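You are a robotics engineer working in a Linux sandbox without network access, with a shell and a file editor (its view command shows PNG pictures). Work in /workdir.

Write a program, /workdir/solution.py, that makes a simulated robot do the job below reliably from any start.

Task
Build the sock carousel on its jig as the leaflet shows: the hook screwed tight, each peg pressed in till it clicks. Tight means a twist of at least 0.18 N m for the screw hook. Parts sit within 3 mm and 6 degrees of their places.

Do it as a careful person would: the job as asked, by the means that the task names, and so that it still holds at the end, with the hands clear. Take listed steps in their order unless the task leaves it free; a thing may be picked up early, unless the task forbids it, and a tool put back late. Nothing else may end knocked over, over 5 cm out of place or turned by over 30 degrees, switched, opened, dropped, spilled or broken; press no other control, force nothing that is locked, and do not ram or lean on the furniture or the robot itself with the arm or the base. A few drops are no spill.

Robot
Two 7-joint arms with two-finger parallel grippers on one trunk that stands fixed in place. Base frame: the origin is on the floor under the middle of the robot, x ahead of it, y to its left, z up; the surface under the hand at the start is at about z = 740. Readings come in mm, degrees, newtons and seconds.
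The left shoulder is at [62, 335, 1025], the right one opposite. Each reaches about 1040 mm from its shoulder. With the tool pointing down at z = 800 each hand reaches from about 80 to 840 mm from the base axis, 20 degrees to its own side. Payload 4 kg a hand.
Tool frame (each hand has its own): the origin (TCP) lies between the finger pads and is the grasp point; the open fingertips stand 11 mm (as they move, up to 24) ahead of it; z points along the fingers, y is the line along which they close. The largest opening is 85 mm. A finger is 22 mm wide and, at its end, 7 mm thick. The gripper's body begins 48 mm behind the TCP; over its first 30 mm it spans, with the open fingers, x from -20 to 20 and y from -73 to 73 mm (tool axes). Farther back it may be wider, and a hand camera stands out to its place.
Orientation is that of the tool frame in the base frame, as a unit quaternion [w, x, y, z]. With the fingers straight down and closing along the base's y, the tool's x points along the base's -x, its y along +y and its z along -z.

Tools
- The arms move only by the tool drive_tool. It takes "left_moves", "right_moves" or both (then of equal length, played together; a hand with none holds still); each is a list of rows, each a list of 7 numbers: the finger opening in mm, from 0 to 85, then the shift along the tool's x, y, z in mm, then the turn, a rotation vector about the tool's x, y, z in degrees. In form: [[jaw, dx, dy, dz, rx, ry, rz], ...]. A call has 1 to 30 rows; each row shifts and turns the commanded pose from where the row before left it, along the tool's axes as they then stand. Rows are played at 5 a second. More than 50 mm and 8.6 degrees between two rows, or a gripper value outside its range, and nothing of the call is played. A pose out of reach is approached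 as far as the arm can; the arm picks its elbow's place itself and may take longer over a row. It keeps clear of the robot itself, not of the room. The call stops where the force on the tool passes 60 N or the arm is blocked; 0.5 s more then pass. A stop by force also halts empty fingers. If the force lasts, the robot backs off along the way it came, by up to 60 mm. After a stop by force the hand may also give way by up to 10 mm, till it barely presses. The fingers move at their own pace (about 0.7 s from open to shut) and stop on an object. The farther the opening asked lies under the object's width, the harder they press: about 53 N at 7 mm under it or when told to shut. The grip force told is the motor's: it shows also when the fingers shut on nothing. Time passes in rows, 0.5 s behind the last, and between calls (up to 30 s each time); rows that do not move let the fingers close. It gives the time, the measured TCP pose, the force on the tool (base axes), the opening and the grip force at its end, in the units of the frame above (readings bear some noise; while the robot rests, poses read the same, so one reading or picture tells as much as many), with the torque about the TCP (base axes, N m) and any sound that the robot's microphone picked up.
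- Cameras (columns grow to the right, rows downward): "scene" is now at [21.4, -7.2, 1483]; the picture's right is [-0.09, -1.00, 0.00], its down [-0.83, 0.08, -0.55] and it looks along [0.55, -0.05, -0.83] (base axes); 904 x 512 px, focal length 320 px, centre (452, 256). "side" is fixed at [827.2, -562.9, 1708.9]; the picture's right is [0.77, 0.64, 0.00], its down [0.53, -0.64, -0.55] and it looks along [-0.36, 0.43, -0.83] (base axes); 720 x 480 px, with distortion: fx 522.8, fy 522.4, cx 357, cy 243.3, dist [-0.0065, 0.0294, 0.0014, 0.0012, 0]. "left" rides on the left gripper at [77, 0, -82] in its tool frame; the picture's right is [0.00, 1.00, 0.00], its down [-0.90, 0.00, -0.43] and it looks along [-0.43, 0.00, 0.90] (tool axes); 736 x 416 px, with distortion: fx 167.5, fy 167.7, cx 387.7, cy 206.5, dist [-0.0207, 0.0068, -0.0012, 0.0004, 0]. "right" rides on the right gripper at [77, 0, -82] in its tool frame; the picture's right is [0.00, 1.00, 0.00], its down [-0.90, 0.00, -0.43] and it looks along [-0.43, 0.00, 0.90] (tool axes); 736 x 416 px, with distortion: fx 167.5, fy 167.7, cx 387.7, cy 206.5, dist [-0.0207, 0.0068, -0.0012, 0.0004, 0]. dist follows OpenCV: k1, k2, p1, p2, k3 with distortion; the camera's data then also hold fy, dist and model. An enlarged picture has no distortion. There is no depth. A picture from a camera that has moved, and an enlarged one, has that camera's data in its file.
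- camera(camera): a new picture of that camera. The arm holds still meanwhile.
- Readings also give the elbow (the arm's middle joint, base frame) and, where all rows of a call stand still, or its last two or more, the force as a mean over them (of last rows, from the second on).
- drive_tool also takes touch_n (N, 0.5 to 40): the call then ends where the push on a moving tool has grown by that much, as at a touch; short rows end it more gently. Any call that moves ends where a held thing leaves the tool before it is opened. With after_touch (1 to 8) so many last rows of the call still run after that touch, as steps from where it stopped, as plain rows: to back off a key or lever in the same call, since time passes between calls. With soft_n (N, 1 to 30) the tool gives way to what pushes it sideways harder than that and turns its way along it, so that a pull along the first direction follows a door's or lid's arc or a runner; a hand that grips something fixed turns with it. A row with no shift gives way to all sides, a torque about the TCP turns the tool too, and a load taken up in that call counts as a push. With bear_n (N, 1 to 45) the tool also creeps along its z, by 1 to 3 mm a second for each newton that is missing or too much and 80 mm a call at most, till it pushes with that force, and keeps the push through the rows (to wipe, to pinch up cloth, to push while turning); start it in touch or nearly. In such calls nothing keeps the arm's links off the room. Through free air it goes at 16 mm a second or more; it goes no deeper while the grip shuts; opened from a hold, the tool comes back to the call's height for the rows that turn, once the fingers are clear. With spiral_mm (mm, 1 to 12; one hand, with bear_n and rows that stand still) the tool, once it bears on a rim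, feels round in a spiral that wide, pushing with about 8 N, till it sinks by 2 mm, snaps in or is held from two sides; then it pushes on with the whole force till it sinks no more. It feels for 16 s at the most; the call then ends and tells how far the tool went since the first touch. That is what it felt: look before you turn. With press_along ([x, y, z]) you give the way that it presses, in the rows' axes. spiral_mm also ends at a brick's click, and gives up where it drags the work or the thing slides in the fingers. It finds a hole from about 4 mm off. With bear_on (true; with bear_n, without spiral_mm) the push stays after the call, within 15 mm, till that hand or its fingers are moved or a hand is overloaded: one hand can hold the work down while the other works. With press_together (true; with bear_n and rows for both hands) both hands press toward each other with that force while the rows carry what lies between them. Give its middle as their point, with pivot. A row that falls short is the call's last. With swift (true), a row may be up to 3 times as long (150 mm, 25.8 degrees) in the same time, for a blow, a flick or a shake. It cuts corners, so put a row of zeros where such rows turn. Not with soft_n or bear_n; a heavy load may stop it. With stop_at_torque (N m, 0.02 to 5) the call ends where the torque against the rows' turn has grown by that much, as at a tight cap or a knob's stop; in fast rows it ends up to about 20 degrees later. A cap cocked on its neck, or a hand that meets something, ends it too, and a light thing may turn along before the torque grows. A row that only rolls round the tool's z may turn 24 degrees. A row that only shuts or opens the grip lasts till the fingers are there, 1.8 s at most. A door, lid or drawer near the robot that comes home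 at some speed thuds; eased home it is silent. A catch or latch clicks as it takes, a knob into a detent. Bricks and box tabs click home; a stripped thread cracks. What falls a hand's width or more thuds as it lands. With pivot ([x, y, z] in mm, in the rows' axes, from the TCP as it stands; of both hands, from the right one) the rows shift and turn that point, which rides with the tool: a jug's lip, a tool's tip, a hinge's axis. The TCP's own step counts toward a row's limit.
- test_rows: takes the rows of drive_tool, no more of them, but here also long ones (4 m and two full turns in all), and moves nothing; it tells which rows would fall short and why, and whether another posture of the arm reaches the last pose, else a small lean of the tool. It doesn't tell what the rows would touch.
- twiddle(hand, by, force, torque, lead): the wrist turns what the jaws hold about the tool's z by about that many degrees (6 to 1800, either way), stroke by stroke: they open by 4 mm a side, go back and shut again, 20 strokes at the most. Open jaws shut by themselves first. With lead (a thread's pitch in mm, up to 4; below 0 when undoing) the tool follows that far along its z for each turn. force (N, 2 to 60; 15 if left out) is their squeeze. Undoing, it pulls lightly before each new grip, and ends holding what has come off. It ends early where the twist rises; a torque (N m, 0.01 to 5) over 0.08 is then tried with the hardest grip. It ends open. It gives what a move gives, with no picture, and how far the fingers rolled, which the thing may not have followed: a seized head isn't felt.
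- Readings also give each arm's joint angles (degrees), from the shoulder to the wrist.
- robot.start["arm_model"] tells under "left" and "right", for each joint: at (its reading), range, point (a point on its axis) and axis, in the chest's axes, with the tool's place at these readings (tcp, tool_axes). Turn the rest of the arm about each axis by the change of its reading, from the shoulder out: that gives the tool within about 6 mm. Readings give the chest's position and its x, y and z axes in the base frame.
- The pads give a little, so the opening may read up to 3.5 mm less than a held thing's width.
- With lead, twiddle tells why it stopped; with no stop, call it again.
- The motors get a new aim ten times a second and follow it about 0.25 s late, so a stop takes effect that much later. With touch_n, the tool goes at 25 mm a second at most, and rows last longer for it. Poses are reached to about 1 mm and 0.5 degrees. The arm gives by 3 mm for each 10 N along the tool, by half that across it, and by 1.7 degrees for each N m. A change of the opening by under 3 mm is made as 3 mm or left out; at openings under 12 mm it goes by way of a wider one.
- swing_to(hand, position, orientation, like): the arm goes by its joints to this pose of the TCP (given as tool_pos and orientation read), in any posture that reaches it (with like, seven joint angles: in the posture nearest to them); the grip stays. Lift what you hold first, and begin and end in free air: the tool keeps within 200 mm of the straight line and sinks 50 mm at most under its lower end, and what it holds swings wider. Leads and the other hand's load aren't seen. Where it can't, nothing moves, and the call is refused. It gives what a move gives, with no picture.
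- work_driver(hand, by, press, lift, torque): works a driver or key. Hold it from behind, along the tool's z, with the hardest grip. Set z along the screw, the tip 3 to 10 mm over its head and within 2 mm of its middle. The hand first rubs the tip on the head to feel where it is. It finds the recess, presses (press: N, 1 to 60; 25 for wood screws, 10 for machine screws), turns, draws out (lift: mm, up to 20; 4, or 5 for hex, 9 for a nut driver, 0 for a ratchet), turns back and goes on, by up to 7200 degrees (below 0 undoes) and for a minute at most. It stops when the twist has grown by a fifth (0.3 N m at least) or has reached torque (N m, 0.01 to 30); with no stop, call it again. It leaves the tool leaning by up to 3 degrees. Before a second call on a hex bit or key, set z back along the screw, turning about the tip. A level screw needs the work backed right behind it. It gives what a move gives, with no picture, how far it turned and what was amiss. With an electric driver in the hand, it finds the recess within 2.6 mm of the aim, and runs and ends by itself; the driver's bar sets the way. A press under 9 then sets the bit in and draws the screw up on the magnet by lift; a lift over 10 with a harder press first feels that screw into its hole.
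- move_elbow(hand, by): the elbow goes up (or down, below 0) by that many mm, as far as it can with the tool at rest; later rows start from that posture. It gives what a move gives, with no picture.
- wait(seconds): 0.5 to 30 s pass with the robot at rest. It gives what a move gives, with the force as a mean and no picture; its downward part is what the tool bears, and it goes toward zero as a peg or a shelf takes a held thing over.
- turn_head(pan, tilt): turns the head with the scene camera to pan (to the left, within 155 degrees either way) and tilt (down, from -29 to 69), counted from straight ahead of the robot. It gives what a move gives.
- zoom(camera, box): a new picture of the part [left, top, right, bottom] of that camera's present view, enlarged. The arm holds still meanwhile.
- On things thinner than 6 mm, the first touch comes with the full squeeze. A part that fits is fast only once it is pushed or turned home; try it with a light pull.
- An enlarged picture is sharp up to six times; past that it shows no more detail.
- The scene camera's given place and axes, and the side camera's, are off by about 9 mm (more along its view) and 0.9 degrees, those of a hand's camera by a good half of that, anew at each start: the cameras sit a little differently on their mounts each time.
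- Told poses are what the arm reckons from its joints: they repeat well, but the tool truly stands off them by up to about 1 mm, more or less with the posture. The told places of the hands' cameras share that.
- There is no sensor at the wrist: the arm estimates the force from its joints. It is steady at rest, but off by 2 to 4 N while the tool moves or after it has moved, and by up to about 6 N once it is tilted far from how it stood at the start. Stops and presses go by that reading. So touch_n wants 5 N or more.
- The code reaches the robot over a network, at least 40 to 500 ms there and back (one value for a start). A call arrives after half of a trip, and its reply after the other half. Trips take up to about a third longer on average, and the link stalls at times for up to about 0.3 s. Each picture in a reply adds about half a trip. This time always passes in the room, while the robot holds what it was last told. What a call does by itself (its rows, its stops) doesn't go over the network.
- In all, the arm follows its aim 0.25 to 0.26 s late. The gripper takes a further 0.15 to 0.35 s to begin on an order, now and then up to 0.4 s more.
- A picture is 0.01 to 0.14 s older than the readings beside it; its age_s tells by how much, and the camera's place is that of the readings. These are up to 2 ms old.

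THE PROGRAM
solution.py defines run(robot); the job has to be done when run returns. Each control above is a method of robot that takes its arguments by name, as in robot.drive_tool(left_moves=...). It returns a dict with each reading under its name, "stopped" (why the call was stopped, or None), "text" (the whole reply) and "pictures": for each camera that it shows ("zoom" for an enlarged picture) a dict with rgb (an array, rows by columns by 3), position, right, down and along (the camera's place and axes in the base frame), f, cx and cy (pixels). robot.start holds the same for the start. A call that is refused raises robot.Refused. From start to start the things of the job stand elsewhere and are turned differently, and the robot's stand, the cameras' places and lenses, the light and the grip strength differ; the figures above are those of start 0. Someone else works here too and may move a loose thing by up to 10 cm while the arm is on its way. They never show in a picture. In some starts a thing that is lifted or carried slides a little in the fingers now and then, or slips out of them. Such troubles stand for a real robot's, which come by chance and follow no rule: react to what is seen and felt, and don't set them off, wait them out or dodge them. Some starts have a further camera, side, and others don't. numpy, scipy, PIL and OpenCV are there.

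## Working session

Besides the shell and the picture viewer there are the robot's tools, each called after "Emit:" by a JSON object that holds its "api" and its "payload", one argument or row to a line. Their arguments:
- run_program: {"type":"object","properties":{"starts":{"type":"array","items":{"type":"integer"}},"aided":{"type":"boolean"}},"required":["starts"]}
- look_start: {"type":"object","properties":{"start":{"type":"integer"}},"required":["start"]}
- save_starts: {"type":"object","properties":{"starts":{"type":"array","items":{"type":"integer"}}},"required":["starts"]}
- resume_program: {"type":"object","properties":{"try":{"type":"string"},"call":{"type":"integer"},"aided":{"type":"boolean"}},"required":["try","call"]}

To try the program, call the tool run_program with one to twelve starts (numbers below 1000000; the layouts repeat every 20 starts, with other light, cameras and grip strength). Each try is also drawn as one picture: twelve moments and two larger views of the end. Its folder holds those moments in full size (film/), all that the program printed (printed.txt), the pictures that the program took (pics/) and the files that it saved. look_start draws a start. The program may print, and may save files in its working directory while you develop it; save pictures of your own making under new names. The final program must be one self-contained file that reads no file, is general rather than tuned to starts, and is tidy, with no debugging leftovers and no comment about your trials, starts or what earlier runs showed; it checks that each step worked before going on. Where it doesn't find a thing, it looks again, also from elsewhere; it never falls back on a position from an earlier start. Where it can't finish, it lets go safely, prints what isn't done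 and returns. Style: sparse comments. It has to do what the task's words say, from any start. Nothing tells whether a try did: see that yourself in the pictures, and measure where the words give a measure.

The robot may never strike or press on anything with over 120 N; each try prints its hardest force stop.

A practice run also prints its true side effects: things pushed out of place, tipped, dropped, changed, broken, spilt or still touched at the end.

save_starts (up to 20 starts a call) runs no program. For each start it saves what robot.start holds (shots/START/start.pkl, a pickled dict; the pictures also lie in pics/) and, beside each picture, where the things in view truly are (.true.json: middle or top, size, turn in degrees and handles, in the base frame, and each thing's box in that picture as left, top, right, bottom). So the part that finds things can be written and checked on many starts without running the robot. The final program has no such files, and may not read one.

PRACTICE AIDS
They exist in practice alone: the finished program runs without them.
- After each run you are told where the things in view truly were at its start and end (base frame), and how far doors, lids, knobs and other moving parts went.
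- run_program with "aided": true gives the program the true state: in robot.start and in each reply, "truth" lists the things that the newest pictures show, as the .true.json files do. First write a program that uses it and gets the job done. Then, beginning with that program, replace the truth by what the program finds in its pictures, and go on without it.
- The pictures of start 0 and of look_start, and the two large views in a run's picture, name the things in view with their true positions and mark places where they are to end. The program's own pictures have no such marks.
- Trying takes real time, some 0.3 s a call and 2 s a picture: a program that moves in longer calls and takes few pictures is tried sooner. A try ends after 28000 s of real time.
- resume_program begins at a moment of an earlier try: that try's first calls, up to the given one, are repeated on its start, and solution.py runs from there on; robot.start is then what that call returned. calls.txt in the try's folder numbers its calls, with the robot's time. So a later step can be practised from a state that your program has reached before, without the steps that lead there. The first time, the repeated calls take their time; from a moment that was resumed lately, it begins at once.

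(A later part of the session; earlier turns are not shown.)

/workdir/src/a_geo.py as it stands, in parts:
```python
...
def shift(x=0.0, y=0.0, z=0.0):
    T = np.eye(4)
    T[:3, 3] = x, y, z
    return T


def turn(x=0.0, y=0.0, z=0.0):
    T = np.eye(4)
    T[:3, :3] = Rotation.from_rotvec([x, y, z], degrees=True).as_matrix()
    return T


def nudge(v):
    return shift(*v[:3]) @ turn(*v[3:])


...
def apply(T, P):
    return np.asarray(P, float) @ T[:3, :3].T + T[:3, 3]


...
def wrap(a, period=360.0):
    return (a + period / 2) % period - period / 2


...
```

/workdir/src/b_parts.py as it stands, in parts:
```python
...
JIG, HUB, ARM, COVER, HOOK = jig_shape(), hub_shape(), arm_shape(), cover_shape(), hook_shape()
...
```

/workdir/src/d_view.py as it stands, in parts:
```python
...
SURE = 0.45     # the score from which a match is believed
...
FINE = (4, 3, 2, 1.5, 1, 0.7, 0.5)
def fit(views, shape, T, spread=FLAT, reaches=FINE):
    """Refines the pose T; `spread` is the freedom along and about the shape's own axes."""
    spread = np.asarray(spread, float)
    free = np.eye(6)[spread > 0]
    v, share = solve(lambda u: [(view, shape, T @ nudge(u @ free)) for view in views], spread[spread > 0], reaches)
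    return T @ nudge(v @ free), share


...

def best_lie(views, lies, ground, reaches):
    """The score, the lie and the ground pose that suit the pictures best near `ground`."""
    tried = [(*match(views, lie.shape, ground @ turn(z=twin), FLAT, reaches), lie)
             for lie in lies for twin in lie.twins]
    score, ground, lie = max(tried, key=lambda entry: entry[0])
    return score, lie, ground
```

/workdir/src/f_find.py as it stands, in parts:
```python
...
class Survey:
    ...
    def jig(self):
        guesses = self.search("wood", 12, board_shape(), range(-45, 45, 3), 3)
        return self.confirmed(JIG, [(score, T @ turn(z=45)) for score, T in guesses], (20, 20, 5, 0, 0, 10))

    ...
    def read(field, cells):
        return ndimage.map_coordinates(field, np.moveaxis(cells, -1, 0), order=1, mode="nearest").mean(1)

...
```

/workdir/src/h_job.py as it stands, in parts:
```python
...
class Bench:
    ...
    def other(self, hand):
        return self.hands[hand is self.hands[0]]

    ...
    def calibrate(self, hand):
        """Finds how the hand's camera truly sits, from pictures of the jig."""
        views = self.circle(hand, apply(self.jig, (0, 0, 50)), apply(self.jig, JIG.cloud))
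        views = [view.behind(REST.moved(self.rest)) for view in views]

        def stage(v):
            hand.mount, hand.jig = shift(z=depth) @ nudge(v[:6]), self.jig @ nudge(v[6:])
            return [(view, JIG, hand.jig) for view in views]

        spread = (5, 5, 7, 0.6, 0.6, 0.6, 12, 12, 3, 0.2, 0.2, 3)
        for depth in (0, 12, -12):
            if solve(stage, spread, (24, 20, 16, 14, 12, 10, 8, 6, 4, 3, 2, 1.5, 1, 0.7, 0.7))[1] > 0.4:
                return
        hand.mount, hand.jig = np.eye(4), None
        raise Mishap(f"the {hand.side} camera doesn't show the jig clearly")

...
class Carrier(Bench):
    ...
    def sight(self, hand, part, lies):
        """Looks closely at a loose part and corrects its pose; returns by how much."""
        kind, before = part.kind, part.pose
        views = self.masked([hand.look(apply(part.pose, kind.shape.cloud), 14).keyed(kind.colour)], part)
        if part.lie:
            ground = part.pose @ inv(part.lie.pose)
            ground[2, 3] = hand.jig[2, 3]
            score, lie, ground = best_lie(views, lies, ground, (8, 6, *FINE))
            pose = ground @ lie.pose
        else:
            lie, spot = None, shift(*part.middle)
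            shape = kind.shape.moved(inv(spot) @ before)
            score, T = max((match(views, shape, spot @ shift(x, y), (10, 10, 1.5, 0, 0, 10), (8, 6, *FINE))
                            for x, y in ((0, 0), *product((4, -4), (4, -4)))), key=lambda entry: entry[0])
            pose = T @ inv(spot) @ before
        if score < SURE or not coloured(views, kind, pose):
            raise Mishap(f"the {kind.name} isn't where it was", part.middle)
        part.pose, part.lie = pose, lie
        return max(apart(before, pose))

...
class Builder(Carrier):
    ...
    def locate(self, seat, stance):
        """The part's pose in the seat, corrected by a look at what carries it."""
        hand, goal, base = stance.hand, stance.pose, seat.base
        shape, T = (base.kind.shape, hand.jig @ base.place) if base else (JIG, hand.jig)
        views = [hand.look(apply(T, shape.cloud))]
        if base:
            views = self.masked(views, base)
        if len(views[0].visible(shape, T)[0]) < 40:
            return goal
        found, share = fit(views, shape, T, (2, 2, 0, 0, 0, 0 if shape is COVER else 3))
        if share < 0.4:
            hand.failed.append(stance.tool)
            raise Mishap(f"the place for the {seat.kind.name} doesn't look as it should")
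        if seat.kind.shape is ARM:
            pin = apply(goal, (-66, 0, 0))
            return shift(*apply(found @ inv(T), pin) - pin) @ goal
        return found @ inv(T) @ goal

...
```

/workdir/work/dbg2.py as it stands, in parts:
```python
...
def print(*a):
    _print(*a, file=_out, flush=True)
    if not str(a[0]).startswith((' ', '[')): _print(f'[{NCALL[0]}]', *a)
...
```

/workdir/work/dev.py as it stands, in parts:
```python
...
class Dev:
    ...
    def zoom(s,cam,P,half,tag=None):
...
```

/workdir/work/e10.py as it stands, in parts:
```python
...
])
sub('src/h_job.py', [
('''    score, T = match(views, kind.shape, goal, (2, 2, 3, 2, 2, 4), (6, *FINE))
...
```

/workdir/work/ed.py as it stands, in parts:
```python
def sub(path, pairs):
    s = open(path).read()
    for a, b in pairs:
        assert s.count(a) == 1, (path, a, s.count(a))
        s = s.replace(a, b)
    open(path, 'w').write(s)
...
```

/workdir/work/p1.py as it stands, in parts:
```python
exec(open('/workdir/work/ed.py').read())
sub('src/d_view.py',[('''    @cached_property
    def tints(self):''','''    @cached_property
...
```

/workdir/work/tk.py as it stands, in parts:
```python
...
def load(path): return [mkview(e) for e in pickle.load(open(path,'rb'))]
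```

```bash
cd /workdir && for d in runs/039* runs/047*; do echo -n "$d: "; awk '/twist 40/{printf "\n    "; p=1} p&&/twist 4 |twist 40/{match($0,/Tz [-0-9.]+/); printf "%s ", substr($0,RSTART+3,RLENGTH-3)} /passed its limit/{printf "STOP "} /inspect/{p=0}' $d/trace.txt; echo; done
```

```text
runs/039_start100: 
    0.02 0.04 0.12 0.04 0.17 0.05 0.16 0.26 0.39 0.39 0.44 
runs/039_start101: 
runs/039_start102: 
    0.09 0.06 0.04 0.07 0.2 0.29 0.26 0.31 0.26 0.31 0.53 0.58 0.54 0.66 0.82 
runs/039_start103: 
    0.27 0.1 0.04 0.18 0.19 0.21 0.18 0.27 0.28 0.32 0.51 0.48 0.58 0.71 0.66 0.69 0.78 
runs/039_start104: 
    -0.05 0.01 0.05 0.16 0.19 0.21 0.21 0.25 0.42 0.52 0.54 0.63 0.7 
runs/039_start105: 
    0.08 -0.12 -0.06 -0.05 -0.03 0.18 0.15 0.11 0.21 0.24 0.27 0.42 0.55 
runs/039_start106: 
    -0.03 0.15 0.07 0.21 0.04 0.02 0.0 -0.07 -0.16 -0.02 0.14 0.01 0.09 0.01 -0.04 0.05 -0.03 -0.08 -0.02 0.02 
    0.06 0.05 0.07 0.07 0.1 0.12 0.29 0.18 0.17 0.39 0.39 0.45 0.46 0.49 0.64 0.62 0.71 0.75 
runs/039_start107: 
    -0.03 0.01 -0.01 0.11 0.02 0.03 0.0 0.04 0.08 0.08 0.03 0.13 -0.01 -0.09 -0.11 -0.1 0.02 -0.01 -0.03 0.03 
    0.05 0.14 -0.05 -0.02 -0.02 -0.07 -0.03 -0.1 0.04 0.0 0.0 0.02 -0.01 -0.01 -0.07 0.14 0.01 0.06 -0.06 0.23 
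    0.05 0.14 0.24 0.24 0.29 0.34 0.28 0.33 0.4 0.55 0.59 0.51 0.56 0.65 0.81 0.9 0.93 
runs/039_start108: 
    -0.04 0.04 -0.08 -0.02 -0.09 -0.02 -0.07 0.01 0.07 0.11 0.0 -0.08 0.0 0.02 0.0 -0.02 -0.04 0.09 -0.09 -0.01 
    0.01 -0.06 0.05 -0.09 0.05 -0.03 0.14 -0.19 -0.01 0.07 0.19 0.01 0.01 -0.06 -0.05 0.0 -0.05 0.01 -0.05 0.02 
    0.38 0.22 0.44 0.33 0.42 0.36 0.34 0.39 0.65 0.48 0.51 0.55 0.65 0.71 0.71 0.67 0.69 0.82 
runs/039_start109: 
runs/039_start110: 
    0.16 0.12 0.14 0.06 0.09 0.16 0.22 0.28 0.44 0.43 0.52 0.58 0.64 0.7 0.79 
runs/039_start111: 
    0.18 0.14 0.1 0.1 0.09 -0.01 0.03 0.06 0.22 -0.1 0.07 0.19 0.03 0.0 0.01 -0.08 0.09 0.11 0.02 0.0 
    0.17 0.15 0.24 0.29 0.31 0.13 0.23 0.35 0.3 0.37 0.4 0.46 0.58 0.75 
runs/047_start101: 
    0.13 0.13 -0.09 -0.01 0.06 0.04 0.04 -0.02 0.01 0.06 0.01 0.02 -0.06 0.06 -0.02 -0.12 0.06 0.04 0.02 0.05 
    0.1 0.05 -0.02 -0.02 0.06 0.13 0.16 0.01 0.08 0.06 0.02 -0.04 0.01 -0.09 -0.04 -0.03 -0.15 -0.09 0.01 0.08 
    -0.05 0.13 0.02 -0.05 -0.02 -0.02 0.11 0.15 0.13 0.1 0.01 0.06 0.08 0.24 0.14 0.07 0.08 -0.06 0.08 0.15 
    -0.01 0.04 0.06 0.09 -0.03 -0.09 0.08 -0.06 0.2 0.14 0.14 0.09 0.14 0.18 0.06 0.0 0.04 0.11 0.15 -0.04 
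    -0.14 -0.1 0.01 0.08 0.03 0.09 0.21 0.29 0.35 0.39 0.33 0.43 0.49 0.46 0.61 
runs/047_start109: 
    0.24 0.13 0.17 0.17 0.33 0.27 0.28 0.34 0.36 0.4 0.48 0.54 0.65 0.86 
runs/047_start210: 
runs/047_start219: 
    0.09 0.04 0.05 0.04 0.1 0.04 0.11 0.03 0.03 0.18 0.16 STOP -0.09 -0.06 
    0.08 0.14 0.24 0.06 0.19 0.25 0.27 0.2 0.1 0.21 0.3 0.28 0.36 0.35 0.33 0.38 0.41 0.49 0.66 
runs/047_start221: 
    0.08 0.14 0.13 0.14 0.2 0.18 0.24 0.3 0.28 0.47 0.53 0.56 0.55 0.6 0.71 
runs/047_start234: 
    0.07 0.19 0.13 0.27 0.24 0.28 STOP 0.16 -0.04 
    0.12 0.22 0.15 0.15 0.29 0.29 0.37 0.24 0.56 0.4 0.51 0.59 0.65 0.75 
runs/047_start240: 
    -0.09 -0.06 -0.03 -0.04 0.04 0.08 0.12 0.15 0.18 0.13 0.18 0.18 0.25 0.28 0.32 0.34 0.26 0.37 0.45 0.15 
    0.45 0.42 0.46 0.49 0.4 0.47 0.43 0.53 0.56 0.6 0.63 0.82 0.78 0.87 
runs/047_start250: 
    0.06 0.12 0.19 0.26 0.24 0.33 0.35 0.18 0.22 0.43 0.33 0.41 0.53 0.55 0.67 
runs/047_start269: 
    0.02 0.0 0.1 0.07 -0.1 0.06 0.06 0.07 0.05 0.06 0.07 0.0 0.04 -0.05 0.04 0.09 0.21 0.01 0.03 0.11 
    0.14 0.04 0.05 0.03 0.23 0.26 0.2 0.27 0.25 0.45 0.47 0.62 0.65 0.69 0.78 
runs/047_start273: 
    0.0 0.06 0.21 0.08 0.22 0.18 0.21 0.25 0.29 0.35 0.47 0.39 0.51 0.47 0.61 0.57 0.76 0.78 
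runs/047_start283: 
    0.02 0.02 0.04 -0.05 -0.05 -0.09 0.0 -0.12 -0.07 -0.09 0.0 -0.03 0.04 0.13 0.2 0.23 0.19 0.21 0.2 -0.14 
    0.07 0.08 0.09 0.27 0.35 0.38 0.46 0.56 
runs/047_start298: 
    0.17 0.07 0.14 0.2 0.23 0.2 0.19 0.14 0.25 STOP -0.04 0.13 
    0.25 0.3 0.27 0.28 0.34 0.41 0.41 0.42 0.42 0.39 0.47 0.54 0.4 0.6 0.5 0.67 0.75 0.72 0.68 0.28 
    0.53 0.5 0.45 0.64 0.64 0.64 0.67 0.76 0.72 0.94 1.01 0.95 0.98 1.04 
```

```bash
cd /workdir && for d in runs/033* runs/034* runs/035* runs/038* runs/039* runs/047*; do [ -f $d/trace.txt ] || continue; awk -v d=$(basename $d) '/ screw /{side=$4; first=""} /twist/&&first==""{match($0,/\[[^]]*\]/); split(substr($0,RSTART+1,RLENGTH-2),a," "); first=a[3]} /twist 40/{match($0,/\[[^]]*\]/); split(substr($0,RSTART+1,RLENGTH-2),a," "); match($0,/F\[[^]]*\]/); f=substr($0,RSTART,RLENGTH); if(!n++) printf "%s %s z0 %s z %s %s", d, side, first, a[3], f; else printf " | %s", a[3]; p=1} p&&/passed its limit/{printf " STOP"} /inspect/{p=0} END{if(n) print ""}' $d/trace.txt; done
```

```text
033_start0 left z0 917.4 z 908.8 F[-3.   4.3 13.9] | 904.1
033_start11 left z0 917. z 902.2 F[-6.4  3.9 15.5] | 902.2
033_start14 left z0 915.6 z 901.3 F[-3.3  2.2 13.8]
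033_start16 left z0 916.9 z 908.3 F[-0.6  2.9 15. ] | 902.3
033_start17 right z0 918.1 z 903.8 F[-1.3 -1.4 19.3]
033_start18 left z0 915.5 z 906.7 F[ 0.2  1.5 11.2] | 905.2
033_start19 left z0 915. z 904. F[-3.7  2.1 16.4] | 903.8 | 901.1 | 900.8
033_start21 left z0 916.9 z 906.7 F[-4.3  5.2 16.2]
033_start22 left z0 917.7 z 902.7 F[-2.6  4.1 16.6]
033_start23 screw z0 916.6 z 905.6 F[-2.5  4.2 19.9]
033_start32 screw z0 910.3 z 910.1 F[-0.4 -4.8 14.5] | 905.6 | 903.4
033_start5 right z0 918.1 z 903.6 F[-4.2 -3.7 14.1]
034_start16 left z0 917. z 906.7 F[-2.4 -0.5 15.5] STOP | 910.5
034_start19 left z0 915.6 z 907.7 F[-4.   3.3 16.6] | 905.8
034_start21 left z0 917.2 z 902.5 F[-3.   0.6 18.1]
034_start23 right z0 918.9 z 904.5 F[-1.9 -5.4 16.6] | 903.9
034_start32 right z0 918.3 z 903.5 F[-1.6 -1.3 13.2] | 903.7
034_start40 left z0 917.5 z 903.9 F[-2.7  4.3 14.4]
034_start44 left z0 917.2 z 905.2 F[-3.7  2.8 18.3] | 902.9 | 902.9
034_start46 screw z0 916.8 z 902.7 F[ 0.3  1.1 14.3]
034_start49 left z0 916.5 z 903.6 F[-3.2  0.1 19.5] | 902.1 STOP | 912.3
035_start47 screw z0 919.6 z 907.5 F[-1.5 -4.6 16.2] | 906.4 | 906.6
039_start100 left z0 916.1 z 902.1 F[-4.3  2.8 16.7]
039_start102 left z0 917.2 z 903.2 F[-3.5  2.7 14.5]
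039_start103 left z0 915.4 z 901.4 F[-5.9  3.1 20.4]
039_start104 left z0 917.3 z 903.1 F[-5.4  4.7 19. ]
039_start105 right z0 918.5 z 907.1 F[-5.2 -2.4 13.3]
039_start106 right z0 918.7 z 910.1 F[-1.9 -2.9 13.8] | 904.7
039_start107 right z0 917.5 z 910. F[-2.1 -1.7 15.7] | 904.4 | 903.6
039_start108 left z0 917.2 z 908.4 F[-2.8  2.2 18. ] | 905.1 | 902.6
039_start110 right z0 917.3 z 903.1 F[-2.7 -1.2 16.4]
039_start111 left z0 917.3 z 907.3 F[-0.6  2.9 16.4] | 902.5
047_start101 left z0 918.4 z 912.7 F[-2.   2.7 17.6] | 912.6 | 912.1 | 908.2 | 908.8
047_start109 left z0 915.3 z 901.6 F[-4.9 -1.2 18. ]
047_start219 left z0 916.3 z 902.1 F[-0.4  2.7 15.7] STOP | 907.2
047_start221 left z0 917.1 z 903.8 F[-4.4  2.2 19.2]
047_start234 left z0 914.6 z 899.6 F[-3.7  0.6 13.1] STOP | 909.1
047_start240 left z0 916.3 z 902.7 F[-3.9  1.2 14.2] | 902.8
047_start250 right z0 916.8 z 901.9 F[ 1.7 -1.3 13.6]
047_start269 left z0 917.2 z 909.2 F[-3.9  2.7 17.7] | 902.7
047_start273 left z0 916. z 901.8 F[-4.2  2.4 16.7]
047_start283 left z0 917.5 z 903.5 F[-1.2  4.1 17. ] | 904.7
047_start298 left z0 915.4 z 901.7 F[-2.3 -0.2 13. ] STOP | 910. | 909.8
```

```bash
cd /workdir && grep -h -o "passed its limit at [0-9]* N" runs/*/trace.txt runs/*/printed.txt 2>/dev/null | sort | uniq -c; grep -l "passed its limit" runs/*/trace.txt; for s in 034_start16 034_start49; do grep -B8 -A3 "passed its limit" runs/$s/trace.txt | cut -c1-230; done; grep -n "^32[4-8] " runs/047_start219/calls.txt; tail -3 runs/047_start219/calls.txt; ls runs/047_start219/film
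```

```text
      6 passed its limit at 60 N
      1 passed its limit at 61 N
runs/033_start32/trace.txt
runs/034_start16/trace.txt
runs/034_start49/trace.txt
runs/047_start219/trace.txt
runs/047_start234/trace.txt
runs/047_start298/trace.txt
      twist 180 [511.6  49.9 906.9] F[3.1 0.8 0.7] Tz -0.09 j7 28.3 gap 6.9 elbow [205.3, -16.2, 1216.2]
      twist 4 [512.1  49.4 906.9] F[ 3.1 -2.5  0. ] Tz 0.21 j7 -43.0 gap 6.9 elbow [213.1, -35.0, 1168.9]
      twist 40 [511.6  49.9 906.7] F[-2.4 -0.5 15.5] Tz 0.21 j7 -12.0 gap 6.9 elbow [203.9, 12.9, 1262.2]
      twist 4 [511.7  49.9 906.7] F[-1.5 -0.6 17.3] Tz 0.1 j7 -8.4 gap 6.9 elbow [203.8, 16.0, 1265.1]
      twist 4 [511.8  49.7 906.7] F[-1.1 -0.8 16.6] Tz 0.01 j7 -4.8 gap 6.9 elbow [204.1, 18.0, 1268.0]
      twist 4 [511.9  49.8 906.6] F[-3.1 -0.8 17.4] Tz 0.27 j7 -1.3 gap 6.9 elbow [205.1, 21.0, 1271.0]
      twist 4 [511.9  49.8 906.6] F[-2.1  0.5 16. ] Tz 0.32 j7 2.3 gap 6.9 elbow [205.1, 24.1, 1275.0]
      twist 4 [512.   49.7 906.6] F[-2.  -0.5 16.3] Tz 0.32 j7 6.1 gap 6.9 elbow [205.1, 23.0, 1274.0]
      [289] t468.9 left [509.8  50.1 906.3] F[0.4, 0.3, 1.5] gap 7 heard None  stopped in row 1 (left hand): the force on the tool passed its limit at 60 N (the readings are from after the stop); the commanded pose is now the mea
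      twist 4 [509.8  50.1 906.3] F[0.4 0.3 1.5] Tz -0.03 j7 7.7 gap 6.9 elbow [209.8, 26.1, 1275.2]
Trying again: the hand was stopped while it turned the hook.
[298] t483.4 survey 
      twist 4 [462.3  50.7 903.2] F[-1.5  0.6 18.9] Tz 0.24 j7 35.1 gap 6.9 elbow [167.1, 56.1, 1324.9]
      twist 95 [462.1  50.4 903.3] F[ 0.6 -0.7  0.3] Tz 0.03 j7 116.8 gap 6.9 elbow [194.2, 121.0, 1365.0]
      twist 180 [462.6  50.8 902.1] F[ 4.2 -0.9  1.5] Tz 0.26 j7 126.2 gap 7.1 elbow [175.0, 77.1, 1340.9]
      [318] t510.1 left [462.   50.1 902.2] F[0.2, -0.1, 0.3] gap 7 heard None  torque
      twist 180 [462.   50.1 902.2] F[ 0.2 -0.1  0.3] Tz -0.17 j7 -24.5 gap 6.9 elbow [157.2, -31.1, 1218.9]
      twist 180 [462.4  50.4 902.5] F[-0.5 -1.8  2.1] Tz 0.03 j7 80.3 gap 62.1 elbow [321.9, 293.0, 1352.0]
      twist 4 [462.2  49.7 902.4] F[ 0.7 -1.1  0.3] Tz 0.07 j7 38.3 gap 7.1 elbow [227.2, 172.8, 1378.1]
      twist 40 [462.5  49.7 902.1] F[-3.3  1.7 17.9] Tz 0.21 j7 62.0 gap 6.9 elbow [269.8, 235.1, 1377.0]
      [327] t523.7 left [462.2  49.8 902.1] F[-0.2, 0.1, 0.9] gap 7 heard None  stopped in row 1 (left hand): the force on the tool passed its limit at 60 N (the readings are from after the stop); the commanded pose is now the mea
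      twist 4 [462.2  49.8 902.1] F[-0.2  0.1  0.9] Tz 0.14 j7 63.9 gap 7.1 elbow [271.1, 237.9, 1376.8]
Trying again: the hand was stopped while it turned the hook.
[336] t540.3 survey 
324:324 597.3 s drive_tool
325:325 598.5 s drive_tool
326:326 599.7 s drive_tool
327:327 601.4 s drive_tool
328:328 603.4 s drive_tool
799 1406.0 s test_rows
800 1409.7 s drive_tool
801 1412.4 s drive_tool
00_0s.png
01_40s.png
02_95s.png
03_141s.png
04_223s.png
05_310s.png
06_485s.png
07_672s.png
08_833s.png
09_978s.png
10_1206s.png
11_1413s.png
```

```bash
cd /workdir && cat work/ed.py && cat > work/e50.py <<'EOF'
exec(open('/workdir/work/ed.py').read())
sub('src/h_job.py',[
('''        """Finds how the hand's camera truly sits, from pictures of the jig."""''',
 '''        """Finds how the hand's camera truly sits, from pictures of the jig. Each told pose may be a little off."""'''),
('''self.jig @ nudge(v[6:])
            return [(view, JIG, hand.jig) for view in views]

        spread = (5, 5, 7, 0.6, 0.6, 0.6, 12, 12, 3, 0.2, 0.2, 3)
''','''self.jig @ nudge(v[6:12])
            return [(view, JIG, hand.jig @ nudge(off)) for view, off in zip(views, v[12:].reshape(-1, 6))]

        spread = (5, 5, 7, 0.6, 0.6, 0.6, 12, 12, 3, 0.2, 0.2, 3) + (0.8, 0.8, 0.8, 0.1, 0.1, 0.1) * len(views)
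'''),
('1.5, 1, 0.7, 0.7))[1] > 0.4:','1.5, 1, 0.7, 0.7))[1] > SURE:'),
('''            score, lie, ground = best_lie(views, lies, ground, (8, 6, *FINE))
''','''            score, lie, ground = best_near(lambda T: best_lie(views, lies, T, (8, 6, *FINE)), ground, 7)
'''),
('''        found, share = fit(views, shape, T, (2, 2, 0, 0, 0, 0 if shape is COVER else 3))
''','''        spread = (2, 2, 0, 0, 0, 0 if shape is COVER else 3)
        share, found = best_near(lambda U: fit(views, shape, U, spread)[::-1], T, 3.5)
'''),
])
s=open('src/d_view.py').read()
s=s.replace('''def best_lie(views''','''def best_near(attempt, T, distance):
    """What attempt(T) gives, with a score first; where that is poor, the best of attempts from all round T."""
    found = attempt(T)
    if found[0] > 0.6:
        return found
    others = [attempt(shift(*apply(turn(z=a), (distance, 0, 0))) @ T) for a in range(0, 360, 60)]
    return max([found] + [other for other in others if other[0] > found[0] + 0.1], key=lambda entry: entry[0])


def best_lie(views''')
open('src/d_view.py','w').write(s)
EOF
python work/e50.py && cat > work/t55.py <<'EOF'
exec(open('/workdir/work/tk.py').read())
# how best_near would change logged poor locate fits
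for run in sorted(glob.glob('/workdir/runs/0[34]*/log2.pkl')):
    if '/031' in run or '/032' in run: continue
    L=pickle.load(open(run,'rb'))
    fs=[f for f in L['fits'] if f['who']=='locate']
    print(run.split('/')[-2],len(fs),'min',np.round(sorted(f['share'] for f in fs)[:6],2))
EOF
python work/t55.py
cat > solution.py <<'EOF'
def run(robot):
    def show(tag, r):
        print(tag, r['t'], r['left_tool_pos'], r['left_force'], r['left_torque'], r['left_finger_gap'], r['left_grasp_force'], r['left_joint angles'], r['stopped'])
    show('start', robot.start)
    for k in range(5):
        r = robot.drive_tool(left_moves=[[0, 0, 0, 0, 0, 0, 4]]); show('twist', r)
        if r['stopped']: print(r['text']); break
        show('pause', robot.drive_tool(left_moves=[[0, 0, 0, 0, 0, 0, 0]] * 2))
EOF
```

```text
def sub(path, pairs):
    s = open(path).read()
    for a, b in pairs:
        assert s.count(a) == 1, (path, a, s.count(a))
        s = s.replace(a, b)
    open(path, 'w').write(s)
def between_(path, start, end, new):
    """replace from `start` (inclusive) up to `end` (exclusive; None = end of file)"""
    s = open(path).read()
    assert s.count(start) == 1, (path, start, s.count(start))
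    i = s.index(start); j = len(s) if end is None else s.index(end, i + 1)
    open(path, 'w').write(s[:i] + new + s[j:])
033_start0 19 min [0.62 0.84 0.87 0.89 0.92 0.94]
033_start11 22 min [0.73 0.85 0.86 0.87 0.89 0.9 ]
033_start14 21 min [0.79 0.85 0.86 0.91 0.93 0.94]
033_start16 33 min [0.63 0.75 0.79 0.79 0.82 0.83]
033_start17 21 min [0.72 0.9  0.91 0.91 0.91 0.92]
033_start18 30 min [0.77 0.8  0.84 0.85 0.85 0.86]
033_start19 22 min [0.78 0.88 0.91 0.92 0.94 0.94]
033_start21 15 min [0.72 0.88 0.89 0.9  0.91 0.94]
033_start22 21 min [0.71 0.73 0.86 0.9  0.91 0.93]
033_start5 20 min [0.66 0.87 0.88 0.89 0.89 0.89]
034_start16 26 min [0.76 0.85 0.86 0.88 0.89 0.9 ]
034_start19 26 min [0.8  0.89 0.9  0.91 0.91 0.92]
034_start21 24 min [0.67 0.83 0.86 0.89 0.89 0.9 ]
034_start23 24 min [0.63 0.8  0.9  0.91 0.91 0.91]
034_start32 24 min [0.69 0.82 0.83 0.86 0.88 0.88]
034_start42 15 min [0.12 0.13 0.14 0.15 0.15 0.15]
034_start46 25 min [0.69 0.84 0.86 0.87 0.91 0.92]
034_start48 4 min [0.78 0.96 0.96 0.97]
035_start47 2 min [0.81 0.94]
038_start48 0 min []
039_start100 28 min [0.76 0.85 0.86 0.88 0.89 0.89]
039_start102 25 min [0.77 0.8  0.87 0.92 0.92 0.93]
039_start103 24 min [0.66 0.85 0.85 0.86 0.91 0.91]
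039_start104 24 min [0.73 0.86 0.89 0.9  0.92 0.92]
039_start105 30 min [0.66 0.87 0.87 0.88 0.88 0.88]
039_start106 31 min [0.73 0.74 0.85 0.88 0.88 0.89]
039_start107 29 min [0.79 0.84 0.85 0.86 0.89 0.89]
039_start108 31 min [0.74 0.84 0.87 0.87 0.9  0.9 ]
039_start110 26 min [0.66 0.84 0.87 0.89 0.89 0.9 ]
039_start111 25 min [0.74 0.78 0.91 0.92 0.93 0.93]
047_start101 24 min [0.76 0.84 0.88 0.89 0.9  0.9 ]
047_start109 25 min [0.73 0.82 0.83 0.87 0.88 0.91]
047_start210 10 min [0.28 0.3  0.31 0.31 0.32 0.32]
047_start219 26 min [0.79 0.86 0.89 0.9  0.9  0.9 ]
047_start221 24 min [0.8  0.84 0.87 0.89 0.9  0.92]
047_start234 27 min [0.77 0.85 0.87 0.88 0.88 0.91]
047_start240 25 min [0.74 0.81 0.87 0.88 0.88 0.89]
047_start250 27 min [0.77 0.84 0.84 0.86 0.87 0.87]
047_start269 25 min [0.81 0.84 0.85 0.88 0.9  0.93]
047_start273 24 min [0.74 0.86 0.88 0.89 0.91 0.93]
047_start283 26 min [0.78 0.85 0.92 0.92 0.93 0.94]
047_start298 30 min [0.75 0.82 0.83 0.85 0.88 0.89]
```

Emit:
{"api": "resume_program", "payload": {
  "try": "047_start219",
  "call": 325
}}

```text
start 219: the program ran to its end; ended at 600 s after 1 calls; force stops 1, the hardest at 60 N; side effects: pc hook is still touched; picture: runs/048_start219/film.png
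truly, at the start (base frame, mm): carousel hub middle [621.0, -234.0, 763.0], turned 16.0 degrees; carousel arm middle [484.0, 346.0, 746.0], turned -99.0 degrees; carousel arm middle [611.0, 376.0, 746.0], turned 4.0 degrees; carousel arm middle [620.0, -19.0, 746.0], turned 79.0 degrees; carousel arm middle [665.0, 233.0, 746.0], turned -177.0 degrees; hub cover middle [357.0, -180.0, 745.0], turned -93.0 degrees; red hanging peg middle [437.0, -291.0, 787.0], turned -76.0 degrees; yellow hanging peg middle [507.0, -326.0, 787.0], turned -76.0 degrees; red hanging peg middle [519.0, -374.0, 787.0], turned -76.0 degrees; yellow hanging peg middle [473.0, -437.0, 787.0], turned -76.0 degrees; red hanging peg middle [449.0, -340.0, 787.0], turned -76.0 degrees; yellow hanging peg middle [495.0, -277.0, 787.0], turned -76.0 degrees; red hanging peg middle [461.0, -389.0, 787.0], turned -76.0 degrees; yellow hanging peg middle [531.0, -423.0, 787.0], turned -76.0 degrees; screw hook middle [572.0, -143.0, 751.0], turned 77.0 degrees; peg rest middle [484.0, -357.0, 775.0], turned -76.0 degrees
truly, at the end (base frame, mm): carousel hub middle [463.0, 0.0, 833.0], turned 48.0 degrees; carousel arm middle [524.0, -60.0, 828.0], turned -45.0 degrees; carousel arm middle [523.0, 62.0, 828.0], turned 45.0 degrees; carousel arm middle [402.0, 60.0, 828.0], turned 134.0 degrees; carousel arm middle [403.0, -61.0, 828.0], turned -135.0 degrees; hub cover middle [464.0, 1.0, 839.0], turned 109.0 degrees; red hanging peg middle [437.0, -291.0, 787.0], turned -76.0 degrees; yellow hanging peg middle [507.0, -326.0, 787.0], turned -76.0 degrees; red hanging peg middle [519.0, -374.0, 787.0], turned -76.0 degrees; yellow hanging peg middle [473.0, -437.0, 787.0], turned -76.0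 degrees; red hanging peg middle [449.0, -340.0, 787.0], turned -76.0 degrees; yellow hanging peg middle [495.0, -277.0, 787.0], turned -76.0 degrees; red hanging peg middle [461.0, -389.0, 787.0], turned -76.0 degrees; yellow hanging peg middle [531.0, -423.0, 787.0], turned -76.0 degrees; screw hook middle [463.0, -1.0, 885.0], turned -109.0 degrees; peg rest middle [484.0, -357.0, 775.0], turned -76.0 degrees
start 598.5 [462.5, 0.1, 901.6] [-2.4, 3.1, 13.4] [-0.14, 0.48, 0.11] 6.8 61.5 [66.1, 42.0, 48.2, 85.1, -33.3, 67.5, 94.7] None
twist 599.7 [462.2, 0.2, 901.6] [3.5, 1.4, -0.8] [-0.27, 0.05, -0.09] 7.2 62.2 [65.9, 42.1, 47.7, 84.8, -32.9, 67.9, 95.2] stopped in row 1 (left hand): the force on the tool passed its limit at 60 N (the readings are from after the stop); the commanded pose is now the measured one
t: 599.7
left_tool_pos: [462.2, 0.2, 901.6]
left_orientation: [-0.004, -0.587, 0.81, -0.001]
left_force: [3.5, 1.4, -0.8]
left_torque: [-0.27, 0.05, -0.09]
left_finger_gap: 7.2
left_grasp_force: 62.2
left_joint angles: [65.9, 42.1, 47.7, 84.8, -32.9, 67.9, 95.2]
left_elbow: [184.0, 73.0, 1333.9]
right_tool_pos: [428.7, -480.6, 1020.9]
right_orientation: [0.001, 0.965, -0.261, 0.001]
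right_force: [-1.2, -0.8, -0.5]
right_torque: [0.24, -0.15, 0.08]
right_finger_gap: 40.8
right_grasp_force: 0.1
right_joint angles: [-14.4, 13.7, 10.0, 95.5, -2.4, 70.9, -5.4]
right_elbow: [156.1, -360.0, 1433.0]
left joints allow a turn about the tool's z of: [150.0, -290.0]
chest position: [0.0, 0.1, 1024.8]
chest axes: [[1.0, 0.0, -0.0001], [0.0, 1.0, 0.0], [0.0001, 0.0, 1.0]]
head pan, tilt: [-4.4, 56.4]
stops so far: 1, the hardest at 60 N
stopped in row 1 (left hand): the force on the tool passed its limit at 60 N (the readings are from after the stop); the commanded pose is now the measured one
```

```bash
cd /workdir && cat > solution.py <<'EOF'
def run(robot):
    def show(tag, r):
        print(tag, r['t'], r['left_tool_pos'], r['left_force'], r['left_torque'], r['left_finger_gap'], r['left_grasp_force'], r['left_orientation'], (r['stopped'] or '')[:70])
    def truth():
        t = robot.camera(camera='side' if 'side' in robot.start.get('pictures', {'side': 1}) else 'left')['truth']
        print('   ', [(x['name'][-5:], x['centre'], x['yaw'], x['tilt']) for x in t if x['centre'][2] > 815])
    show('start', robot.start)
    try: truth()
    except Exception as e: print(e)
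    for k in range(24):
        r = robot.drive_tool(left_moves=[[0, 0, 0, 0, 0, 0, 1]]); show('twist', r)
        if r['stopped']: break
    t = robot.camera(camera='left')['truth']
    print('   ', [(x['name'][-5:], x['centre'], x['yaw'], x['tilt']) for x in t if x['centre'][2] > 815])
EOF
```

```text
(no output)
```

Emit:
{"api": "resume_program", "payload": {
  "try": "047_start219",
  "call": 325,
  "aided": true
}}

```text
start 219: the program ran to its end; ended at 626 s after 26 calls; force stops 0; side effects: pc hook is still touched; picture: runs/049_start219/film.png
truly, at the start (base frame, mm): carousel hub middle [621.0, -234.0, 763.0], turned 16.0 degrees; carousel arm middle [484.0, 346.0, 746.0], turned -99.0 degrees; carousel arm middle [611.0, 376.0, 746.0], turned 4.0 degrees; carousel arm middle [620.0, -19.0, 746.0], turned 79.0 degrees; carousel arm middle [665.0, 233.0, 746.0], turned -177.0 degrees; hub cover middle [357.0, -180.0, 745.0], turned -93.0 degrees; red hanging peg middle [437.0, -291.0, 787.0], turned -76.0 degrees; yellow hanging peg middle [507.0, -326.0, 787.0], turned -76.0 degrees; red hanging peg middle [519.0, -374.0, 787.0], turned -76.0 degrees; yellow hanging peg middle [473.0, -437.0, 787.0], turned -76.0 degrees; red hanging peg middle [449.0, -340.0, 787.0], turned -76.0 degrees; yellow hanging peg middle [495.0, -277.0, 787.0], turned -76.0 degrees; red hanging peg middle [461.0, -389.0, 787.0], turned -76.0 degrees; yellow hanging peg middle [531.0, -423.0, 787.0], turned -76.0 degrees; screw hook middle [572.0, -143.0, 751.0], turned 77.0 degrees; peg rest middle [484.0, -357.0, 775.0], turned -76.0 degrees
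truly, at the end (base frame, mm): carousel hub middle [463.0, 0.0, 833.0], turned 41.0 degrees; carousel arm middle [523.0, -61.0, 828.0], turned -45.0 degrees; carousel arm middle [524.0, 60.0, 828.0], turned 45.0 degrees; carousel arm middle [403.0, 62.0, 828.0], turned 135.0 degrees; carousel arm middle [401.0, -60.0, 828.0], turned -135.0 degrees; hub cover middle [462.0, 1.0, 839.0], turned 106.0 degrees; red hanging peg middle [437.0, -291.0, 787.0], turned -76.0 degrees; yellow hanging peg middle [507.0, -326.0, 787.0], turned -76.0 degrees; red hanging peg middle [519.0, -374.0, 787.0], turned -76.0 degrees; yellow hanging peg middle [473.0, -437.0, 787.0], turned -76.0 degrees; red hanging peg middle [449.0, -340.0, 787.0], turned -76.0 degrees; yellow hanging peg middle [495.0, -277.0, 787.0], turned -76.0 degrees; red hanging peg middle [461.0, -389.0, 787.0], turned -76.0 degrees; yellow hanging peg middle [531.0, -423.0, 787.0], turned -76.0 degrees; screw hook middle [463.0, -1.0, 885.0], turned -129.0 degrees; peg rest middle [484.0, -357.0, 775.0], turned -76.0 degrees
13.3] [-0.34, 0.34, 0.23] 6.8 61.9 [-0.004, -0.561, 0.828, -0.004] 
twist 605.7 [462.6, 0.0, 901.6] [-2.6, 3.6, 13.8] [-0.35, 0.35, 0.18] 6.8 62.0 [-0.003, -0.554, 0.832, -0.003] 
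twist 606.8 [462.6, 0.0, 901.6] [-2.3, 3.5, 13.7] [-0.22, 0.38, 0.27] 6.8 62.2 [-0.003, -0.546, 0.838, -0.003] 
twist 607.9 [462.6, 0.0, 901.5] [-2.4, 3.3, 13.5] [-0.06, 0.36, 0.26] 6.8 61.9 [-0.004, -0.54, 0.841, -0.002] 
twist 609.0 [462.6, 0.0, 901.5] [-2.0, 3.8, 13.4] [-0.13, 0.45, 0.24] 6.8 62.2 [-0.004, -0.531, 0.848, -0.002] 
twist 610.0 [462.6, 0.0, 901.5] [-2.3, 3.8, 13.5] [-0.12, 0.39, 0.27] 6.8 61.8 [-0.004, -0.525, 0.851, -0.002] 
twist 611.1 [462.6, 0.0, 901.5] [-2.4, 3.7, 13.8] [-0.05, 0.34, 0.22] 7.2 61.5 [-0.004, -0.516, 0.857, -0.002] 
twist 612.2 [462.6, 0.0, 901.5] [-2.5, 3.7, 13.8] [-0.05, 0.28, 0.25] 7.2 62.2 [-0.004, -0.511, 0.86, -0.002] 
twist 613.5 [462.6, 0.0, 901.5] [-2.6, 3.3, 13.7] [-0.08, 0.32, 0.23] 7.2 62.4 [-0.004, -0.501, 0.865, -0.002] 
twist 614.6 [462.6, 0.0, 901.5] [-3.0, 3.3, 13.8] [-0.15, 0.35, 0.28] 7.2 62.3 [-0.003, -0.493, 0.87, -0.003] 
twist 615.7 [462.6, 0.0, 901.5] [-3.3, 3.3, 13.5] [-0.17, 0.31, 0.27] 7.2 62.1 [-0.003, -0.488, 0.873, -0.002] 
twist 616.8 [462.6, 0.0, 901.5] [-3.5, 3.5, 13.3] [-0.2, 0.24, 0.25] 7.2 62.9 [-0.003, -0.48, 0.878, -0.003] 
twist 617.9 [462.7, 0.0, 901.5] [-3.3, 3.5, 13.7] [-0.18, 0.15, 0.23] 7.2 62.4 [-0.003, -0.471, 0.882, -0.002] 
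twist 619.0 [462.7, -0.1, 901.5] [-3.5, 3.9, 13.6] [-0.16, 0.13, 0.25] 7.2 62.0 [-0.003, -0.466, 0.885, -0.002] 
twist 620.0 [462.7, -0.1, 901.5] [-3.1, 4.0, 13.4] [-0.23, 0.25, 0.32] 7.2 62.5 [-0.003, -0.457, 0.889, -0.002] 
twist 621.1 [462.7, -0.1, 901.5] [-3.4, 3.6, 13.5] [-0.2, 0.23, 0.32] 7.2 61.8 [-0.003, -0.449, 0.894, -0.002] 
twist 622.1 [462.5, -0.1, 901.5] [-3.4, 2.9, 13.6] [-0.1, 0.35, 0.31] 7.2 62.1 [-0.002, -0.44, 0.898, -0.003] 
twist 623.2 [462.6, -0.1, 901.5] [-3.7, 3.2, 13.3] [-0.16, 0.22, 0.25] 7.2 62.3 [-0.002, -0.434, 0.901, -0.003] 
twist 624.3 [462.6, -0.1, 901.5] [-3.2, 3.5, 13.4] [-0.15, 0.22, 0.33] 7.2 62.0 [-0.002, -0.423, 0.906, -0.002] 
twist 625.4 [462.6, -0.1, 901.5] [-3.5, 3.4, 13.6] [-0.17, 0.18, 0.3] 7.2 62.1 [-0.002, -0.419, 0.908, -0.002] 
    [('l hub', [463.0, 0.0, 833.0], 41.0, 0), ('l arm', [523.0, -61.0, 828.0], -45.0, 0), ('l arm', [524.0, 60.0, 828.0], 45.0, 0), ('l arm', [403.0, 62.0, 828.0], 135.0, 0), ('l arm', [401.0, -60.0, 828.0], -135.0, 0), ('cover', [462.0, 1.0, 839.0], 106.0, 0), (' hook', [463.0, -1.0, 885.0], -129.0, 0)]
```

```bash
cd /workdir && head -8 runs/049_start219/printed.txt | cut -c1-420; cat > work/t56.py <<'EOF'
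exec(open('/workdir/work/tk.py').read())
for run in sorted(glob.glob('/workdir/runs/0[234]*/log2.pkl')):
    L=pickle.load(open(run,'rb'))
    T=[t for t in L.get('truth',[]) if any(x['name']=='screw hook' and abs(x['centre'][2]-885)<2 for x in t['truth'])]
    if not T: continue
    seen={}
    for t in T[-12:]:
        for x in t['truth']:
            if x['centre'][2]>820 and ('hub' in x['name'] or 'arm' in x['name']): seen[(x['name'][-3:],round(x['centre'][0]/30),round(x['centre'][1]/30))]=x
    print(run.split('/')[-2],[(k[0],float(wrap(x['yaw']-45,90))) for k,x in sorted(seen.items()) if k[0]!='ver'])
EOF
python work/t56.py
```

```text
start 598.5 [462.5, 0.1, 901.6] [-2.4, 3.1, 13.4] [-0.14, 0.48, 0.11] 6.8 61.5 [-0.004, -0.594, 0.804, -0.004] 
    [('l hub', [463.0, 0.0, 833.0], 41.0, 0), ('l arm', [523.0, -61.0, 828.0], -45.0, 0), ('l arm', [524.0, 60.0, 828.0], 45.0, 0), ('l arm', [403.0, 62.0, 828.0], 135.0, 0), ('l arm', [402.0, -61.0, 828.0], -134.0, 0), ('cover', [462.0, 1.0, 839.0], 108.0, 0), (' hook', [463.0, -1.0, 885.0], -106.0, 0)]
twist 600.2 [462.5, 0.1, 901.6] [-2.7, 3.3, 13.9] [-0.11, 0.35, 0.15] 6.8 62.2 [-0.004, -0.589, 0.808, -0.004] 
twist 601.3 [462.5, 0.1, 901.6] [-2.7, 3.8, 13.9] [-0.22, 0.31, 0.15] 6.8 62.2 [-0.004, -0.582, 0.813, -0.004] 
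twist 602.4 [462.6, 0.1, 901.6] [-2.7, 3.8, 14.2] [-0.32, 0.26, 0.15] 6.8 62.1 [-0.004, -0.577, 0.817, -0.004] 
twist 603.5 [462.6, 0.1, 901.6] [-2.6, 3.3, 13.3] [-0.28, 0.34, 0.23] 6.8 61.7 [-0.004, -0.566, 0.824, -0.004] 
twist 604.5 [462.6, 0.1, 901.6] [-2.6, 3.6, 13.3] [-0.34, 0.34, 0.23] 6.8 61.9 [-0.004, -0.561, 0.828, -0.004] 
twist 605.7 [462.6, 0.0, 901.6] [-2.6, 3.6, 13.8] [-0.35, 0.35, 0.18] 6.8 62.0 [-0.003, -0.554, 0.832, -0.003] 
027_start0 [('arm', 0.0), ('arm', 1.0), ('arm', 1.0), ('arm', 0.0), ('hub', -4.0)]
031_start1 [('arm', -1.0), ('arm', -1.0), ('arm', 0.0), ('arm', -1.0), ('hub', 2.0)]
031_start2 [('arm', 0.0), ('arm', 0.0), ('arm', 0.0), ('arm', 0.0), ('hub', 0.0)]
031_start3 [('arm', 0.0), ('arm', 0.0), ('arm', 1.0), ('arm', 0.0), ('hub', 0.0)]
031_start5 [('arm', 0.0), ('arm', -1.0), ('arm', 0.0), ('arm', 0.0), ('hub', 0.0)]
031_start6 [('arm', 0.0), ('arm', 1.0), ('arm', 0.0), ('arm', 0.0), ('hub', -1.0)]
031_start7 [('arm', 0.0), ('arm', 0.0), ('arm', 0.0), ('arm', 0.0), ('hub', 1.0)]
031_start8 [('arm', 0.0), ('arm', -1.0), ('arm', 0.0), ('arm', -1.0), ('hub', 2.0)]
032_start10 [('arm', -1.0), ('arm', 0.0), ('arm', 0.0), ('arm', 0.0), ('hub', 0.0)]
032_start12 [('arm', 0.0), ('arm', 0.0), ('arm', 1.0), ('arm', 0.0), ('hub', -3.0)]
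032_start13 [('arm', 0.0), ('arm', 0.0), ('arm', 1.0), ('arm', 0.0), ('hub', 0.0)]
032_start15 [('arm', 0.0), ('arm', -1.0), ('arm', 0.0), ('arm', -1.0), ('hub', 0.0)]
032_start4 [('arm', 0.0), ('arm', 0.0), ('arm', 1.0), ('arm', 0.0), ('hub', 0.0)]
032_start7 [('arm', 1.0), ('arm', 0.0), ('arm', 1.0), ('arm', 0.0), ('hub', -3.0)]
032_start9 [('arm', 1.0), ('arm', 0.0), ('arm', 0.0), ('arm', 1.0), ('hub', -2.0)]
033_start0 [('arm', 0.0), ('arm', 0.0), ('arm', 0.0), ('arm', 0.0), ('hub', 0.0)]
033_start11 [('arm', 1.0), ('arm', 0.0), ('arm', 1.0), ('arm', 0.0), ('hub', -3.0)]
033_start14 [('arm', 0.0), ('arm', 0.0), ('arm', 1.0), ('arm', 0.0), ('hub', 0.0)]
033_start16 [('arm', 1.0), ('arm', 0.0), ('arm', 1.0), ('arm', 1.0), ('hub', -4.0)]
033_start17 [('arm', 0.0), ('arm', 0.0), ('arm', 0.0), ('arm', 0.0), ('hub', -1.0)]
033_start18 [('arm', 0.0), ('arm', 1.0), ('arm', 1.0), ('arm', 0.0), ('hub', -3.0)]
033_start19 [('arm', 1.0), ('arm', 0.0), ('arm', 1.0), ('arm', 0.0), ('hub', -3.0)]
033_start21 [('arm', 0.0), ('arm', 0.0), ('arm', 1.0), ('arm', 1.0), ('hub', 0.0)]
033_start22 [('arm', 0.0), ('arm', 0.0), ('arm', 0.0), ('arm', 0.0), ('hub', -1.0)]
033_start5 [('arm', -1.0), ('arm', -1.0), ('arm', 0.0), ('arm', -1.0), ('hub', 3.0)]
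034_start16 [('arm', 1.0), ('arm', 0.0), ('arm', 1.0), ('arm', 0.0), ('hub', -3.0)]
034_start19 [('arm', 0.0), ('arm', 0.0), ('arm', 0.0), ('arm', 1.0), ('hub', 0.0)]
034_start21 [('arm', -1.0), ('arm', -1.0), ('arm', 0.0), ('arm', -1.0), ('hub', 3.0)]
034_start23 [('arm', 1.0), ('arm', 1.0), ('arm', 1.0), ('arm', 1.0), ('hub', -3.0)]
034_start32 [('arm', 1.0), ('arm', 0.0), ('arm', 1.0), ('arm', 0.0), ('hub', -3.0)]
034_start46 [('arm', 1.0), ('arm', 0.0), ('arm', 1.0), ('arm', 0.0), ('hub', -1.0)]
035_start47 [('arm', 1.0), ('arm', 1.0), ('arm', 1.0), ('arm', 0.0), ('hub', -4.0)]
```

View /workdir/runs/047_start219/film.png

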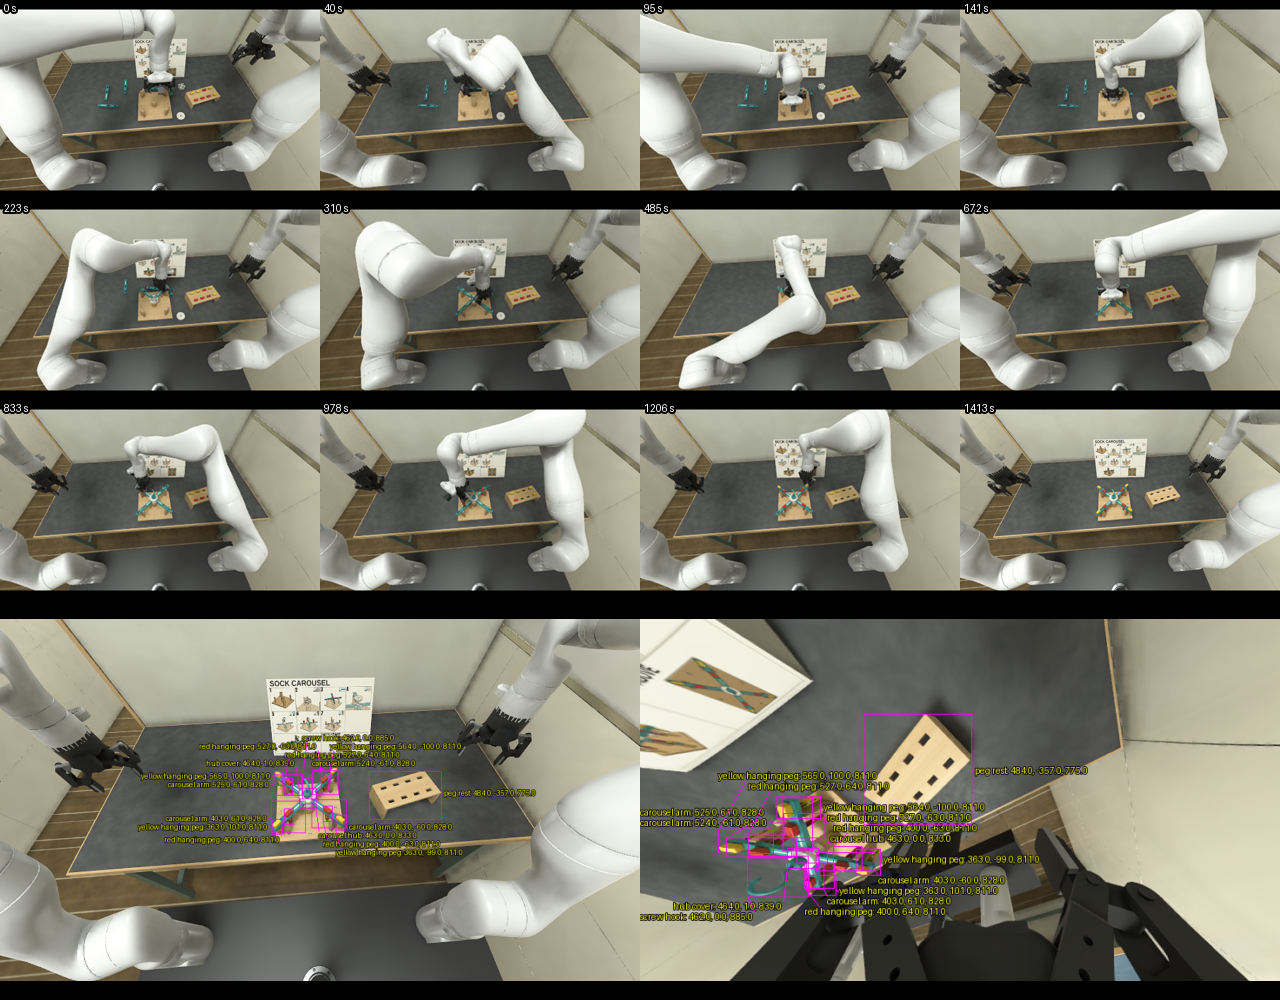

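```bash
cd /workdir && cat > solution.py <<'EOF'
def run(robot):
    def step(tag, rows, jaw=0):
        r = robot.drive_tool(left_moves=[[jaw, *x] for x in rows] + [[jaw, 0, 0, 0, 0, 0, 0]] * 2)
        t = robot.zoom(camera='side', box=[0, 0, 720, 480])['truth']
        y = {}
        for x in t:
            if x['centre'][2] > 815: y.setdefault(x['name'][-4:], []).append(int(x['yaw']) if x['name'][-3:] not in ('hub', 'arm') else int((x['yaw']) % 90 - 45))
        print(tag, r['left_tool_pos'][2], r['left_force'][2], r['left_torque'][2], y, (r['stopped'] or '')[:60])
    for k in range(8):
        step('tw', [[0, 0, 0, 0, 0, 1]] * 8)
    step('rise', [[0, 0, -1.5, 0, 0, 0]] * 3)
    for k in range(8):
        step('back', [[0, 0, 0, 0, 0, -1]] * 2)
    for k in range(4):
        step('fwd', [[0, 0, 0, 0, 0, 1]] * 2)
    step('open', [[0, 0, 0, 0, 0, 0]] * 4, 40)
EOF
```

```text
(no output)
```

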